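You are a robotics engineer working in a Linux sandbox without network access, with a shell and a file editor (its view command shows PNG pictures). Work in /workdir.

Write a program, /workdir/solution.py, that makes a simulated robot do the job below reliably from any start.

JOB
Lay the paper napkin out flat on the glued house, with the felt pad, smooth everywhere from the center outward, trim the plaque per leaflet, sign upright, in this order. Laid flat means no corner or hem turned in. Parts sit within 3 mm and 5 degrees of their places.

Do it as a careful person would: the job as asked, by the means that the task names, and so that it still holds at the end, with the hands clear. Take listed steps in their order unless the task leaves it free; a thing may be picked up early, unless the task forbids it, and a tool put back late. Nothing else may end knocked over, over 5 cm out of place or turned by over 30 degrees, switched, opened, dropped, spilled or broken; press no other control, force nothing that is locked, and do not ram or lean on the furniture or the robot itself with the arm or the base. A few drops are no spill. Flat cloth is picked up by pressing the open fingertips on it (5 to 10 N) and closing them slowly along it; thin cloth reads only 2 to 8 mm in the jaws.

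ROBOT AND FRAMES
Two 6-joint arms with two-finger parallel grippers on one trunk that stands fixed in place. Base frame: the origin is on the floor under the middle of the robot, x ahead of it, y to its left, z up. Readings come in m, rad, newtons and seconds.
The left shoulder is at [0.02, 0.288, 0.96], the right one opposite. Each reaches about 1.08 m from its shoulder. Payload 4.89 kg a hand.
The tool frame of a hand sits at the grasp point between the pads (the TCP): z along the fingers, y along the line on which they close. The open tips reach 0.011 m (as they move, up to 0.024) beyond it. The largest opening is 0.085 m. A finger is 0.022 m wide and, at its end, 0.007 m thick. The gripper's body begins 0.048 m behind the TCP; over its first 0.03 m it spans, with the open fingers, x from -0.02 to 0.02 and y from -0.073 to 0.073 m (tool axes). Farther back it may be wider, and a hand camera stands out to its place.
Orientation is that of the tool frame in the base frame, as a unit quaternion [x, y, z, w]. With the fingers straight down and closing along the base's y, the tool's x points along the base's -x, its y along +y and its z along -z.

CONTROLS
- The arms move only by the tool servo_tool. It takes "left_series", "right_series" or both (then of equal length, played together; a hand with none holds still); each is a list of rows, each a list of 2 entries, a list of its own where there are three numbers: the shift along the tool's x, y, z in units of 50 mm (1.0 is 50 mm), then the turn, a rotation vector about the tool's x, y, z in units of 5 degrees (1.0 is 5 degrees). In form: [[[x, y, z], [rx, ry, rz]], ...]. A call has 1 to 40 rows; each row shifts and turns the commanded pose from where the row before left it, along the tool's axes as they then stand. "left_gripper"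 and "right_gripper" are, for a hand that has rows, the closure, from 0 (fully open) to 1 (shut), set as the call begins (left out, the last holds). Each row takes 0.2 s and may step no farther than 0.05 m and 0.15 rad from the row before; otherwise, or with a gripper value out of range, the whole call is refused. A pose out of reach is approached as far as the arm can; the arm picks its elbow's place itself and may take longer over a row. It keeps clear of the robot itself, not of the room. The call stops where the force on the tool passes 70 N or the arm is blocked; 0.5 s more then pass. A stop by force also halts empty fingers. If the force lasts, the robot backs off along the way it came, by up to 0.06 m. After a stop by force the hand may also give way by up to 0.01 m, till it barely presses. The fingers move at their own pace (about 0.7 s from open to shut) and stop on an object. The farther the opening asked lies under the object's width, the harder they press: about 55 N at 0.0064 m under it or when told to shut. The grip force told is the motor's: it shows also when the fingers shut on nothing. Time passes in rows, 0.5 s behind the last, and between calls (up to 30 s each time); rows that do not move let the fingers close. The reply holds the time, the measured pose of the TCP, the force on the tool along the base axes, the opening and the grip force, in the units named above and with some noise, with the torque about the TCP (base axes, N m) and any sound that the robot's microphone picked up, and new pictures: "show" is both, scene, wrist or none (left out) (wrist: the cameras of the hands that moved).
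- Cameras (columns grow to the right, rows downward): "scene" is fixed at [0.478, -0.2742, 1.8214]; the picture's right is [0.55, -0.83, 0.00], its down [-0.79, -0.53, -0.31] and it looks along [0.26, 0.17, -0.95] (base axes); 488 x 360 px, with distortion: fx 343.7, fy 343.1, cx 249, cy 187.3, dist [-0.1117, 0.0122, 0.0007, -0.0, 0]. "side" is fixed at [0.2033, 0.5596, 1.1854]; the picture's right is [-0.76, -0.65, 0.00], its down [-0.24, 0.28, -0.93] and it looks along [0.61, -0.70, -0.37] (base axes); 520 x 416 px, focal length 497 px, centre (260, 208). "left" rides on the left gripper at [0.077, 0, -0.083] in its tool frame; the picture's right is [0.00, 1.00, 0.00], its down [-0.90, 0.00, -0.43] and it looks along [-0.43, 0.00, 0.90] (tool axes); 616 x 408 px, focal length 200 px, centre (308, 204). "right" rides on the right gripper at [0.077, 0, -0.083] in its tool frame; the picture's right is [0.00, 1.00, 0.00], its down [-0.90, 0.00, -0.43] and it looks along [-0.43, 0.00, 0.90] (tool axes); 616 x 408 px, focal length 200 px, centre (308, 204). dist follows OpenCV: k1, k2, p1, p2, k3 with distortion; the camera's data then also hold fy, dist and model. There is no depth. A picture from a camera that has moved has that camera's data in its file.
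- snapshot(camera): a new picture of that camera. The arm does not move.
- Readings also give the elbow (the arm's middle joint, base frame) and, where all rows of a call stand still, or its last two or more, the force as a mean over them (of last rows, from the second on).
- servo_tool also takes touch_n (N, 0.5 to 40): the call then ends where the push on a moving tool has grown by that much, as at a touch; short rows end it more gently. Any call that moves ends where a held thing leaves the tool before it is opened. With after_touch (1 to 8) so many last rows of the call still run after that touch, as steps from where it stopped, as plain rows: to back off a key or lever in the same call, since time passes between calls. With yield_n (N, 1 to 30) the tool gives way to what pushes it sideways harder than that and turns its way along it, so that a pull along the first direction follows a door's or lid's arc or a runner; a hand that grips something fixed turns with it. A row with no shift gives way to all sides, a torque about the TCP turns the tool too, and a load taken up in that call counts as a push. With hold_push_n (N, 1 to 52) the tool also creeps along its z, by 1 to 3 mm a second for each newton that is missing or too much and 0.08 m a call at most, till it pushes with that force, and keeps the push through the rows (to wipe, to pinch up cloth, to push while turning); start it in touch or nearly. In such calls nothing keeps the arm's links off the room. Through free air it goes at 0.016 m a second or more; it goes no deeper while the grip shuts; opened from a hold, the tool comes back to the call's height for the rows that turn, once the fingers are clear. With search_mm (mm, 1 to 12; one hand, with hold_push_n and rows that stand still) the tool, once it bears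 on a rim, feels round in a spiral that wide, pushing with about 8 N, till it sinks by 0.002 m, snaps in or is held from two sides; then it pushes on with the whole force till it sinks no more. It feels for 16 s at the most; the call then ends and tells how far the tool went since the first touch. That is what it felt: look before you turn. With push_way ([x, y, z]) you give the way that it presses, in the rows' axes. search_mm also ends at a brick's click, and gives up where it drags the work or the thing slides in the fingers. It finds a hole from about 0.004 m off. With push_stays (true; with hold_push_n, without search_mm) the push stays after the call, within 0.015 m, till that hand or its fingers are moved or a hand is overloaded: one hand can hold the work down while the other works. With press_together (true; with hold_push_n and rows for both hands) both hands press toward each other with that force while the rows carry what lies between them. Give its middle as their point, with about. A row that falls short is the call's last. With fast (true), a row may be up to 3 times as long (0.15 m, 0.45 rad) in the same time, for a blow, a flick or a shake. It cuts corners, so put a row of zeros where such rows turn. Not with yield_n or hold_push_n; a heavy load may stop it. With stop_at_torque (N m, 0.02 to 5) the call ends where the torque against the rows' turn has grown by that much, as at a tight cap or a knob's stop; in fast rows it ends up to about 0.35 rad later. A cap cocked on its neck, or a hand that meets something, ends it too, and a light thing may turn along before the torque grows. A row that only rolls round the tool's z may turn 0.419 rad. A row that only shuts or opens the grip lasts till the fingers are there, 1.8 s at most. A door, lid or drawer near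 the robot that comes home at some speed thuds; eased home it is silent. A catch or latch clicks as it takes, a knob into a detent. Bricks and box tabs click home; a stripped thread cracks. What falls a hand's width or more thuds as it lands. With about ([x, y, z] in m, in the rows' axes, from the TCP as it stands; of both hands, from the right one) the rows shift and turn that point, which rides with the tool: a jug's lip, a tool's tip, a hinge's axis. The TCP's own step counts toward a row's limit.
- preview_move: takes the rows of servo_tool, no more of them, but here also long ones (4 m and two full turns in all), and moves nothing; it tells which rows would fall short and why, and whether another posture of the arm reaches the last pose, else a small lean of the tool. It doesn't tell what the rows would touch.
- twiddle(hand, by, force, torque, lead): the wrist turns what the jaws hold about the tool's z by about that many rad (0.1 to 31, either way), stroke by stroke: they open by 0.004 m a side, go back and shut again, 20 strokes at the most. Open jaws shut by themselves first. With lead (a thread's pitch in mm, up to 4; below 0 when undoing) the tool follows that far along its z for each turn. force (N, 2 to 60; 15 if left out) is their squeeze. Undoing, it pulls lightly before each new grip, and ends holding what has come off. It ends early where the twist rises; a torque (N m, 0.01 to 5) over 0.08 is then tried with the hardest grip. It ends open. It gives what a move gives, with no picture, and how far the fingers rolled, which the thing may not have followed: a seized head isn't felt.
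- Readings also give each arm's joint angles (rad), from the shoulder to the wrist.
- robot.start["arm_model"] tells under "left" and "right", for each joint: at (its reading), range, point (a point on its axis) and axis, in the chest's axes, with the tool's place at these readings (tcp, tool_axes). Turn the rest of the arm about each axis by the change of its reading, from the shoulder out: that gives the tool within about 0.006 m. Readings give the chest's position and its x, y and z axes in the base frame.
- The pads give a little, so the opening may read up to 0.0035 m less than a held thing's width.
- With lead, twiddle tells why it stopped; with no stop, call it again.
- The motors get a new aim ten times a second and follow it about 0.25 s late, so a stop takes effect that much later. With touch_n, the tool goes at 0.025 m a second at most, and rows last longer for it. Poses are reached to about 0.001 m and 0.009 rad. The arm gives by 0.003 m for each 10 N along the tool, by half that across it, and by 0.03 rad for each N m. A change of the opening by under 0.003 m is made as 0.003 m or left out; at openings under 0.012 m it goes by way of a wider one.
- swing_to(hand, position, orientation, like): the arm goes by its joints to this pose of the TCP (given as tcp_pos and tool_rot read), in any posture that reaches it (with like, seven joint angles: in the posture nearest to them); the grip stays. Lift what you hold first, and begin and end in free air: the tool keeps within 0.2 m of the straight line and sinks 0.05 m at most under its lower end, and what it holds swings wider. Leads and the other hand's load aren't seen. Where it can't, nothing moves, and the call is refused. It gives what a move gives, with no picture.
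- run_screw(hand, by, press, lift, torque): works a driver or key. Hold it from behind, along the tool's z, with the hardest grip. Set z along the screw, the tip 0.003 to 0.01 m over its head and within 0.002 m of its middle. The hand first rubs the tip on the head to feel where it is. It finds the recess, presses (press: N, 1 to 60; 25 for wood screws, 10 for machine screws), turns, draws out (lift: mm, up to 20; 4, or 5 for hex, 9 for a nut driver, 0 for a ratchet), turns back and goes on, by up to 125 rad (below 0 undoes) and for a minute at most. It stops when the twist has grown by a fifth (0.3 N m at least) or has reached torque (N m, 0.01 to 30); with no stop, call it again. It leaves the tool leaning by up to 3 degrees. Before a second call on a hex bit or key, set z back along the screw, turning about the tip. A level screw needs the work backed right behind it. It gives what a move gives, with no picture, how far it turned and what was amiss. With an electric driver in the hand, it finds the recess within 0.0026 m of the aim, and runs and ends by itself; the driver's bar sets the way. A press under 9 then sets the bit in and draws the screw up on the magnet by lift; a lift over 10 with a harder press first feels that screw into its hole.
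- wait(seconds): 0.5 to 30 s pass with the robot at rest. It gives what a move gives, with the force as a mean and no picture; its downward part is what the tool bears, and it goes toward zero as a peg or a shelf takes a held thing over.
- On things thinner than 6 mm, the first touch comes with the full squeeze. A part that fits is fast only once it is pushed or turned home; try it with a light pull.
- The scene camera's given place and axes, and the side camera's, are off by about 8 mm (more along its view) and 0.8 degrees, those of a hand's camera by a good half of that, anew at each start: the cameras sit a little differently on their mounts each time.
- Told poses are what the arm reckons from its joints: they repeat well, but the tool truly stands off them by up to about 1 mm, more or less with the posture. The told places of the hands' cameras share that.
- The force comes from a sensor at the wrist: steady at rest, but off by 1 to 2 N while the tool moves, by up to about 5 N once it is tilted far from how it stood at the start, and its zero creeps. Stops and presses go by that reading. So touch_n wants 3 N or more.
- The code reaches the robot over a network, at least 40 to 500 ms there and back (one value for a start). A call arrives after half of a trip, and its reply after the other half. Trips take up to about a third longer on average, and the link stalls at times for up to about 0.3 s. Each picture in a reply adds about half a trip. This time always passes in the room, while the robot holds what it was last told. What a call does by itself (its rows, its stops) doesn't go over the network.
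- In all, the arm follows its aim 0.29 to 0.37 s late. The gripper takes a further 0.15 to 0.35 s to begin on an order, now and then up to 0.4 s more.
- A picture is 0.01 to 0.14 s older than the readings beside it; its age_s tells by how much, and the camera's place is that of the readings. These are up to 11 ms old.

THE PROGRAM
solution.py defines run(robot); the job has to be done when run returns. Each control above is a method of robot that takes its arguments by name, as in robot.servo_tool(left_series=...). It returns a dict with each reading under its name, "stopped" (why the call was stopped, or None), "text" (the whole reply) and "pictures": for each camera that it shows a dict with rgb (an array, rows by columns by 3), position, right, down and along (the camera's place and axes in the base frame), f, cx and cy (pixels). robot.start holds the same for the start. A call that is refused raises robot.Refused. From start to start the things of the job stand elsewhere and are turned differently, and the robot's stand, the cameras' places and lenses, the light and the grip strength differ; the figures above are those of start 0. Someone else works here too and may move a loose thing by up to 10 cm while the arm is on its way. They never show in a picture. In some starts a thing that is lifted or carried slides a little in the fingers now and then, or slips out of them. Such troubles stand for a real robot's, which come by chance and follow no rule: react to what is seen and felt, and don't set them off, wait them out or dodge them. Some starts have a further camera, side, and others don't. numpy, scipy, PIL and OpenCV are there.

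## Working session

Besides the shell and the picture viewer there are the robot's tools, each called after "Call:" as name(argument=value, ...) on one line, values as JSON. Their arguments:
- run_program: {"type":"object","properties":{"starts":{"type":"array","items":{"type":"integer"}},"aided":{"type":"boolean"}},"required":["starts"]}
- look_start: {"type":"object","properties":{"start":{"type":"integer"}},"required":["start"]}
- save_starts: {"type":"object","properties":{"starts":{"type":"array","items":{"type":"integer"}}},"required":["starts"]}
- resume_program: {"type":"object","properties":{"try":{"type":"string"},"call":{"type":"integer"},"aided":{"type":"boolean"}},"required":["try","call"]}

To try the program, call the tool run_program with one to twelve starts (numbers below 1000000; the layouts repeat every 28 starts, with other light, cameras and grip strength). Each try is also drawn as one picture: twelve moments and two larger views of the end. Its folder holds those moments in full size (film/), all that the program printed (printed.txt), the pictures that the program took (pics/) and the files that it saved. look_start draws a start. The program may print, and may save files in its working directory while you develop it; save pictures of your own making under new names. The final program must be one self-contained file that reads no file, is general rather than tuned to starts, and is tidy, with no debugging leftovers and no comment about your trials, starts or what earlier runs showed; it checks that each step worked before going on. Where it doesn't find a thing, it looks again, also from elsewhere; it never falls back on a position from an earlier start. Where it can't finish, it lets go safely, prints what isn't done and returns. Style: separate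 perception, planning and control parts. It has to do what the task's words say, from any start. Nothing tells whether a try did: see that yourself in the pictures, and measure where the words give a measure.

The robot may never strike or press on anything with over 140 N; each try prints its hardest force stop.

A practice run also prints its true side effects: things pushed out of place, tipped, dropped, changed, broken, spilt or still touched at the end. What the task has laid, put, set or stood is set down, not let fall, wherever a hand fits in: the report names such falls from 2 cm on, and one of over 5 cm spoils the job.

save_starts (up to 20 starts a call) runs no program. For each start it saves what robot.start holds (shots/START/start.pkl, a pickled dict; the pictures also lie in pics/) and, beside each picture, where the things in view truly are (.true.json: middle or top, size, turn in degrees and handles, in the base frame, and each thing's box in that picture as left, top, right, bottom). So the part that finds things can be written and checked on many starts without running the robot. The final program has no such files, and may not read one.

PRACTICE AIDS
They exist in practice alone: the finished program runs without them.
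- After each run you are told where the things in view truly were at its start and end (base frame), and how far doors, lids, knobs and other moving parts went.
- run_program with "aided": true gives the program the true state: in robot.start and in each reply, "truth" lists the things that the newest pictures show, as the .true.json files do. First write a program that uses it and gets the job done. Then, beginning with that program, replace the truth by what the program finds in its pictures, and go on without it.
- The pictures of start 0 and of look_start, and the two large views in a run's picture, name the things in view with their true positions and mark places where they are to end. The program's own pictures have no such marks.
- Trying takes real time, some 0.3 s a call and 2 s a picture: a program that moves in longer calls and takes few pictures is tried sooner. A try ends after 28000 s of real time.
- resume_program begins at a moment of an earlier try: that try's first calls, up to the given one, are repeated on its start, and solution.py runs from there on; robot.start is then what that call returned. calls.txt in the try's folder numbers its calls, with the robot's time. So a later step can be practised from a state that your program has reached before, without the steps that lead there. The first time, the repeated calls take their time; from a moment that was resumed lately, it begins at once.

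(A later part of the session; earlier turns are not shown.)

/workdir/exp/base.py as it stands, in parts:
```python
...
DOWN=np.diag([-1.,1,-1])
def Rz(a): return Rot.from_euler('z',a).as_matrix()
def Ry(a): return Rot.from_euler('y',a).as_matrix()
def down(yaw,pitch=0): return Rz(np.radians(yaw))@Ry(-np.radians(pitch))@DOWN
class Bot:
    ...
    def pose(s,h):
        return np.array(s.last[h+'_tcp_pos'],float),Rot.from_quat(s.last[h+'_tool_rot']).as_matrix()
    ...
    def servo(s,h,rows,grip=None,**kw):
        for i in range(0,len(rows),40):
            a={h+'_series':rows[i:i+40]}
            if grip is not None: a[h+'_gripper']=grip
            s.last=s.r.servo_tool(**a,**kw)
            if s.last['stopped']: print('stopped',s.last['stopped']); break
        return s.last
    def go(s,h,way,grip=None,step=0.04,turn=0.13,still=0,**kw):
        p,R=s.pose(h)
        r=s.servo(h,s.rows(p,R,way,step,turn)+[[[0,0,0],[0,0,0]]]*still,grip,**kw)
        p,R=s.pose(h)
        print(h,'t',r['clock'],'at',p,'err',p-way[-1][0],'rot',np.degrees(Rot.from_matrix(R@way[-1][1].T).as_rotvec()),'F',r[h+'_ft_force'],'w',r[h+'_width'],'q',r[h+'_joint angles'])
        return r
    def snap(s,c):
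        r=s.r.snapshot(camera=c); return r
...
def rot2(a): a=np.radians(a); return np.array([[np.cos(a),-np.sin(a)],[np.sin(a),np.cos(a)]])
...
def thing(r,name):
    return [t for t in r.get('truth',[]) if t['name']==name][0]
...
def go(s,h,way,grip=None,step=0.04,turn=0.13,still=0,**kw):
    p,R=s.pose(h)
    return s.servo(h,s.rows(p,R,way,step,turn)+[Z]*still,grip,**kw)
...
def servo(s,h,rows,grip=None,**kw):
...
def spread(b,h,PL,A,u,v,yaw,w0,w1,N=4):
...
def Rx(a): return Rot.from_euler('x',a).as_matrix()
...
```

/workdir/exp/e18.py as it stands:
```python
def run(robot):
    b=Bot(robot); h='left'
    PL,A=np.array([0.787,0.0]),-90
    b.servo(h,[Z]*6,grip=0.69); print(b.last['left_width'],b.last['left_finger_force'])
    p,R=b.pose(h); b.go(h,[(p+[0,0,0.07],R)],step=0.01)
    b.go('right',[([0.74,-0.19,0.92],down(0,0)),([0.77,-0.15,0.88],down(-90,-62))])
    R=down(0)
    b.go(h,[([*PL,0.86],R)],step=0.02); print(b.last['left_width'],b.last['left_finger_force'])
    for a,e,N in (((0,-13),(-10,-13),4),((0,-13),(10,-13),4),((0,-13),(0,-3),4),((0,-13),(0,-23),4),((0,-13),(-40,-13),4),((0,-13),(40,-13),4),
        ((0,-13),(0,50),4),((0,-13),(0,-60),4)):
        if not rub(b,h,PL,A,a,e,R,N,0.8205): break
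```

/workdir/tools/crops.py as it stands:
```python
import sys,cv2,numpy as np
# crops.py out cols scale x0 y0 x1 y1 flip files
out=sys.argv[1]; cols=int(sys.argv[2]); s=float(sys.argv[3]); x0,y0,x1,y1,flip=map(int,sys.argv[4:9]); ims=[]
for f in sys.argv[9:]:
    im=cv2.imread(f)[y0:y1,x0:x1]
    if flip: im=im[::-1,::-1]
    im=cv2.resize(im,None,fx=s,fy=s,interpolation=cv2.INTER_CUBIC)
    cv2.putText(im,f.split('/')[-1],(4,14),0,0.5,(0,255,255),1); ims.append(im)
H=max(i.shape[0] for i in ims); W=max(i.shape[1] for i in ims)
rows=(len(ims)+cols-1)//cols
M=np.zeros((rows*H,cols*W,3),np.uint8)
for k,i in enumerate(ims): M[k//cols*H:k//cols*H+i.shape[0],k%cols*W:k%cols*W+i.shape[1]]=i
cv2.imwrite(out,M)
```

Call:
resume_program(try="014_start8", call=44, aided=true)

```text
start 8: the program ran to its end; ended at 109 s after 11 calls; force stops 0; side effects: none; picture: runs/028_start8/film.png
truly, at the start (base frame, m): paper napkin middle [0.732, 0.222, 0.741], its own corners [[0.664, 0.276, 0.74], [0.664, 0.168, 0.74], [0.772, 0.168, 0.74], [0.773, 0.276, 0.741]], 100% lying open; glued house top [0.775, 0.0, 0.778], turned -90.0 degrees; felt pad middle [0.786, 0.362, 0.759], turned -101.0 degrees; plaque middle [0.787, 0.0, 0.759], turned -90.0 degrees; roof slat middle [0.937, -0.246, 0.756], turned 132.0 degrees; roof slat middle [0.867, -0.412, 0.756], turned -168.0 degrees; chimney middle [0.724, -0.301, 0.755], turned -180.0 degrees; flat tree middle [0.774, -0.197, 0.753], turned 175.0 degrees; flat tree middle [0.785, -0.304, 0.753], turned -1.0 degrees; star middle [0.647, -0.288, 0.75], turned -20.0 degrees; snowflake disc middle [0.907, 0.202, 0.75], turned -117.0 degrees; noel sign middle [0.679, -0.18, 0.75], turned -20.0 degrees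; gold tree middle [0.677, 0.407, 0.772], turned 180.0 degrees; tiny house middle [0.677, 0.475, 0.773], turned -84.0 degrees
truly, at the end (base frame, m): paper napkin middle [0.773, 0.015, 0.781], its own corners [[0.703, 0.05, 0.781], [0.711, -0.031, 0.779], [0.807, -0.031, 0.779], [0.812, 0.053, 0.778]], 83% lying open; glued house top [0.775, 0.0, 0.778], turned -90.0 degrees; felt pad middle [0.773, 0.011, 0.831], turned -180.0 degrees; plaque middle [0.787, 0.0, 0.759], turned -90.0 degrees; roof slat middle [0.937, -0.246, 0.756], turned 132.0 degrees; roof slat middle [0.867, -0.412, 0.756], turned -168.0 degrees; chimney middle [0.724, -0.301, 0.755], turned -180.0 degrees; flat tree middle [0.774, -0.197, 0.753], turned 175.0 degrees; flat tree middle [0.785, -0.304, 0.753], turned -1.0 degrees; star middle [0.647, -0.288, 0.75], turned -20.0 degrees; snowflake disc middle [0.907, 0.202, 0.75], turned -117.0 degrees; noel sign middle [0.679, -0.18, 0.75], turned -20.0 degrees; leaflet middle [1.093, 0.061, 0.873], turned -96.0 degrees; gold tree middle [0.677, 0.407, 0.772], turned 180.0 degrees
0.0282 17.7
0.0282 17.5
(0, -13)>(-10, -13) N4 F[-0.1, -0.9, 4.0] went[0.2 8.4 0.2] c [-15   2] corners [[4, 0], [-23, 8], [-23, -4], [1, 1]] z [3 1 1 0] top 18 open 0.83
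```

```bash
cd /workdir; sed -i 's/grip=0.69)/grip=0.681)/' exp/e18.py; cat exp/base.py exp/e18.py > solution.py
```

```text
(no output)
```

Call:
resume_program(try="014_start8", call=44, aided=true)

```text
start 8: the program ran to its end; ended at 147 s after 39 calls; force stops 0; side effects: none; picture: runs/029_start8/film.png
truly, at the start (base frame, m): paper napkin middle [0.732, 0.222, 0.741], its own corners [[0.664, 0.276, 0.74], [0.664, 0.168, 0.74], [0.772, 0.168, 0.74], [0.773, 0.276, 0.741]], 100% lying open; glued house top [0.775, 0.0, 0.778], turned -90.0 degrees; felt pad middle [0.786, 0.362, 0.759], turned -101.0 degrees; plaque middle [0.787, 0.0, 0.759], turned -90.0 degrees; roof slat middle [0.937, -0.246, 0.756], turned 132.0 degrees; roof slat middle [0.867, -0.412, 0.756], turned -168.0 degrees; chimney middle [0.724, -0.301, 0.755], turned -180.0 degrees; flat tree middle [0.774, -0.197, 0.753], turned 175.0 degrees; flat tree middle [0.785, -0.304, 0.753], turned -1.0 degrees; star middle [0.647, -0.288, 0.75], turned -20.0 degrees; snowflake disc middle [0.907, 0.202, 0.75], turned -117.0 degrees; noel sign middle [0.679, -0.18, 0.75], turned -20.0 degrees; gold tree middle [0.677, 0.407, 0.772], turned 180.0 degrees; tiny house middle [0.677, 0.475, 0.773], turned -84.0 degrees
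truly, at the end (base frame, m): paper napkin middle [0.772, 0.033, 0.782], its own corners [[0.715, 0.084, 0.779], [0.71, -0.009, 0.79], [0.807, -0.015, 0.782], [0.805, 0.081, 0.782]], 86% lying open; glued house top [0.775, 0.0, 0.778], turned -90.0 degrees; felt pad middle [0.773, 0.04, 0.833], turned 180.0 degrees; plaque middle [0.787, 0.0, 0.759], turned -90.0 degrees; roof slat middle [0.937, -0.246, 0.756], turned 132.0 degrees; roof slat middle [0.867, -0.412, 0.756], turned -168.0 degrees; chimney middle [0.724, -0.301, 0.755], turned -180.0 degrees; flat tree middle [0.774, -0.197, 0.753], turned 175.0 degrees; flat tree middle [0.785, -0.304, 0.753], turned -1.0 degrees; star middle [0.647, -0.288, 0.75], turned -20.0 degrees; snowflake disc middle [0.907, 0.202, 0.75], turned -117.0 degrees; noel sign middle [0.679, -0.18, 0.75], turned -20.0 degrees; leaflet middle [1.093, 0.061, 0.873], turned -96.0 degrees; gold tree middle [0.677, 0.407, 0.772], turned 180.0 degrees
0.0282 2.7
0.0282 2.5
(0, -13)>(-10, -13) N4 F[-0.1, -1.4, 3.1] went[-0.7  9.6 -0.5] c [-16   3] corners [[-14, 10], [-26, 7], [-20, -3], [-12, -1]] z [0 0 6 3] top 19 open 0.96
(0, -13)>(10, -13) N4 F[0.1, 0.9, 0.0] went[ -0.6 -10.4  -1.6] c [-5  2] corners [[-3, 9], [-13, 7], [-9, -3], [-1, -2]] z [1 1 7 3] top 18 open 0.96
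(0, -13)>(0, -3) N4 F[-0.8, -0.2, 2.5] went[ 9.4  0.  -0.9] c [-5 12] corners [[-1, 18], [-11, 18], [-9, 8], [-2, 8]] z [1 1 7 3] top 18 open 0.94
(0, -13)>(0, -23) N4 F[1.2, 1.2, 2.3] went[-9.5  0.6  0.1] c [10  2] corners [[19, 4], [9, 11], [3, 1], [10, -7]] z [1 5 4 3] top 18 open 0.94
(0, -13)>(-40, -13) N4 F[-0.3, -0.3, 0.1] went[-0.4 39.8 -2.5] c [-33   1] corners [[-30, 12], [-45, 7], [-39, -4], [-27, -6]] z [ 1 12  4  4] top 22 open 0.86
```

```bash
cd /workdir; cat >> exp/base.py <<'E'
def att(yaw,pitch,roll): return Rz(np.radians(yaw))@Ry(-np.radians(pitch))@Rx(np.radians(roll))@DOWN
def trial(b,h,PL,A,R,N,s=8,up=0.042,cam='right',dirs=((0,1),(0,-1),(1,0),(-1,0))):
    pts=np.array([[sx*0.025,sy*0.015,up] for sx in(-1,1) for sy in(-1,1)])@R.T
    zt=0.7785-pts[:,2].min(); mid=pts.mean(0); out=[]
    t0=thing(b.snap(cam),'paper napkin')
    for d in dirs:
        P=PL+rot2(A)@[0,-0.013]; D=np.r_[rot2(A)@np.array(d)*s/1e3,0]
        T=np.r_[P-mid[:2],zt]
        b.go(h,[(T+[0,0,0.03],R)],step=0.03); b.go(h,[(T+[0,0,0.004],R)],step=0.015)
        b.go(h,[(T-[0,0,0.008],R)],step=0.0015,touch_n=3)
        way=list(R.T@[0,0,-1.])
        b.servo(h,[Z]*3,hold_push_n=N,push_way=way)
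        r=b.servo(h,[[list(R.T@D/0.05/2),[0,0,0]]]*2,hold_push_n=N,push_way=way)
        b.servo(h,[[list(R.T@[0,0,0.015]/0.05),[0,0,0]]]*2)
        t=thing(b.snap(cam),'paper napkin')
        m=(np.array(t['centre'][:2])-t0['centre'][:2])@rot2(A)*1e3; t0=t
        out.append('%3d,%3d top%2d F%.0f z%.1f'%(*np.round(m),t['top_z']*1e3-778,r[h+'_ft_force'][2],(r[h+'_tcp_pos'][2]-zt)*1e3))
    return ' | '.join(out),t['lies_open']>0.96 and t['top_z']<0.778+0.014
E
cat > exp/e22.py <<'E'
def run(robot):
    b=Bot(robot); h='left'
    PL,A=np.array([0.787,0.0]),-90
    b.servo(h,[Z]*6,grip=G); print(b.last['left_width'],b.last['left_finger_force'])
    p,R=b.pose(h); b.go(h,[(p+[0,0,0.07],R)],step=0.01)
    b.go('right',[([0.74,-0.19,0.92],down(0,0)),([0.77,-0.17,0.88],down(-90,-62))])
    b.go(h,[([*PL,0.86],down(0))],step=0.02)
    for pitch,roll,N in LIST:
        s,ok=trial(b,h,PL,A,att(0,pitch,roll),N); print(pitch,roll,N,s)
        if not ok: break
G=0.686; LIST=[(25,0,4),(15,0,4),(10,-10,4),(8,0,4),(5,-5,4),(4,0,4),(2,-2,4)]
E
cat exp/base.py exp/e22.py > solution.py
```

```text
(no output)
```

Call:
resume_program(try="014_start8", call=44, aided=true)

```text
start 8: the program ran to its end; ended at 137 s after 33 calls; force stops 0; side effects: none; picture: runs/030_start8/film.png
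truly, at the start (base frame, m): paper napkin middle [0.732, 0.222, 0.741], its own corners [[0.664, 0.276, 0.74], [0.664, 0.168, 0.74], [0.772, 0.168, 0.74], [0.773, 0.276, 0.741]], 100% lying open; glued house top [0.775, 0.0, 0.778], turned -90.0 degrees; felt pad middle [0.786, 0.362, 0.759], turned -101.0 degrees; plaque middle [0.787, 0.0, 0.759], turned -90.0 degrees; roof slat middle [0.937, -0.246, 0.756], turned 132.0 degrees; roof slat middle [0.867, -0.412, 0.756], turned -168.0 degrees; chimney middle [0.724, -0.301, 0.755], turned -180.0 degrees; flat tree middle [0.774, -0.197, 0.753], turned 175.0 degrees; flat tree middle [0.785, -0.304, 0.753], turned -1.0 degrees; star middle [0.647, -0.288, 0.75], turned -20.0 degrees; snowflake disc middle [0.907, 0.202, 0.75], turned -117.0 degrees; noel sign middle [0.679, -0.18, 0.75], turned -20.0 degrees; gold tree middle [0.677, 0.407, 0.772], turned 180.0 degrees; tiny house middle [0.677, 0.475, 0.773], turned -84.0 degrees
truly, at the end (base frame, m): paper napkin middle [0.772, 0.009, 0.782], its own corners [[0.715, 0.059, 0.793], [0.706, -0.03, 0.79], [0.8, -0.044, 0.78], [0.812, 0.053, 0.778]], 85% lying open; glued house top [0.775, 0.0, 0.778], turned -90.0 degrees; felt pad middle [0.765, 0.008, 0.833], turned -180.0 degrees; plaque middle [0.787, 0.0, 0.759], turned -90.0 degrees; roof slat middle [0.937, -0.246, 0.756], turned 132.0 degrees; roof slat middle [0.867, -0.412, 0.756], turned -168.0 degrees; chimney middle [0.724, -0.301, 0.755], turned -180.0 degrees; flat tree middle [0.774, -0.197, 0.753], turned 175.0 degrees; flat tree middle [0.785, -0.304, 0.753], turned -1.0 degrees; star middle [0.647, -0.288, 0.75], turned -20.0 degrees; snowflake disc middle [0.907, 0.202, 0.75], turned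 -117.0 degrees; noel sign middle [0.679, -0.18, 0.75], turned -20.0 degrees; leaflet middle [1.093, 0.061, 0.873], turned -96.0 degrees; gold tree middle [0.677, 0.407, 0.772], turned 180.0 degrees
0.0282 2.7
25 0 4  -1,  1 top15 F5 z-1.2 |   0, -1 top12 F3 z-1.5 |   0,  1 top14 F3 z-1.2 |  -8, -2 top30 F3 z-1.2
```

```bash
cd /workdir; cat >> exp/base.py <<'E'
def topview(b,h,PL,A,z=0.875):
    R=down(0,-10); c=np.r_[PL+rot2(A)@[0,-0.005],0.778]
    cam=c+[-0.045,0,0.125]
    b.go(h,[(cam-R@[0.077,0,-0.083],R)],grip=0,still=1,show='wrist')
E
cat > exp/e23.py <<'E'
def run(robot):
    b=Bot(robot); h='left'
    PL,A=np.array([0.787,0.0]),-90
    topview(b,h,PL,A)
    spread(b,h,PL,A,38,-28,-90,68,84)
    topview(b,h,PL,A)
    spread(b,h,PL,A,-38,-28,-90,74,84)
    spread(b,h,PL,A,0,-60,0,74,84)
    spread(b,h,PL,A,0,0,0,74,84)
    topview(b,h,PL,A)
E
cat exp/base.py exp/e23.py > solution.py; sed -n 38,44p runs/014_start8/calls.txt; sed -n 50,61p runs/014_start8/calls.txt
```

```text
38 69.1 s servo_tool
39 71.2 s servo_tool
40 73.3 s servo_tool
41 75.0 s servo_tool
42 75.2 s snapshot
43 79.8 s servo_tool
44 83.0 s servo_tool
```

Call:
resume_program(try="014_start8", call=42, aided=true)

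```text
start 8: the program ran to its end; ended at 143 s after 37 calls; force stops 0; side effects: none; picture: runs/031_start8/film.png
truly, at the start (base frame, m): paper napkin middle [0.732, 0.222, 0.741], its own corners [[0.664, 0.276, 0.74], [0.664, 0.168, 0.74], [0.772, 0.168, 0.74], [0.773, 0.276, 0.741]], 100% lying open; glued house top [0.775, 0.0, 0.778], turned -90.0 degrees; felt pad middle [0.786, 0.362, 0.759], turned -101.0 degrees; plaque middle [0.787, 0.0, 0.759], turned -90.0 degrees; roof slat middle [0.937, -0.246, 0.756], turned 132.0 degrees; roof slat middle [0.867, -0.412, 0.756], turned -168.0 degrees; chimney middle [0.724, -0.301, 0.755], turned -180.0 degrees; flat tree middle [0.774, -0.197, 0.753], turned 175.0 degrees; flat tree middle [0.785, -0.304, 0.753], turned -1.0 degrees; star middle [0.647, -0.288, 0.75], turned -20.0 degrees; snowflake disc middle [0.907, 0.202, 0.75], turned -117.0 degrees; noel sign middle [0.679, -0.18, 0.75], turned -20.0 degrees; gold tree middle [0.677, 0.407, 0.772], turned 180.0 degrees; tiny house middle [0.677, 0.475, 0.773], turned -84.0 degrees
truly, at the end (base frame, m): paper napkin middle [0.773, 0.0, 0.779], its own corners [[0.704, 0.05, 0.778], [0.713, -0.057, 0.779], [0.809, -0.052, 0.78], [0.812, 0.053, 0.783]], 100% lying open; glued house top [0.775, 0.0, 0.778], turned -90.0 degrees; felt pad middle [0.786, 0.362, 0.759], turned -101.0 degrees; plaque middle [0.787, 0.0, 0.759], turned -90.0 degrees; roof slat middle [0.937, -0.246, 0.756], turned 132.0 degrees; roof slat middle [0.867, -0.412, 0.756], turned -168.0 degrees; chimney middle [0.724, -0.301, 0.755], turned -180.0 degrees; flat tree middle [0.774, -0.197, 0.753], turned 175.0 degrees; flat tree middle [0.785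, -0.304, 0.753], turned -1.0 degrees; star middle [0.647, -0.288, 0.75], turned -20.0 degrees; snowflake disc middle [0.907, 0.202, 0.75], turned -117.0 degrees; noel sign middle [0.679, -0.18, 0.75], turned -20.0 degrees; leaflet middle [1.093, 0.061, 0.873], turned -96.0 degrees; gold tree middle [0.677, 0.407, 0.772], turned 180.0 degrees
spread 38 -28 -90 c [0 2] corners [[4, 0], [3, 9], [-2, -2], [1, 1]] z [0 1 3 3] top 5 open 1.0
spread -38 -28 -90 c [0 2] corners [[4, 1], [3, 9], [-2, -2], [1, 1]] z [0 1 3 5] top 6 open 1.0
spread 0 -60 0 c [0 2] corners [[4, 1], [3, 10], [-2, -2], [1, 1]] z [0 1 3 5] top 6 open 1.0
spread 0 0 0 c [0 2] corners [[4, 1], [3, 10], [-2, -2], [1, 1]] z [0 1 2 5] top 7 open 1.0
```

```bash
cd /workdir; ls runs/031_start8/pics | grep left.png; python3 tools/crops.py v/a.png 3 2 180 20 440 340 1 $(ls runs/031_start8/pics/*left.png | tail -3)
```

```text
056_left.png
071_left.png
103_left.png
```

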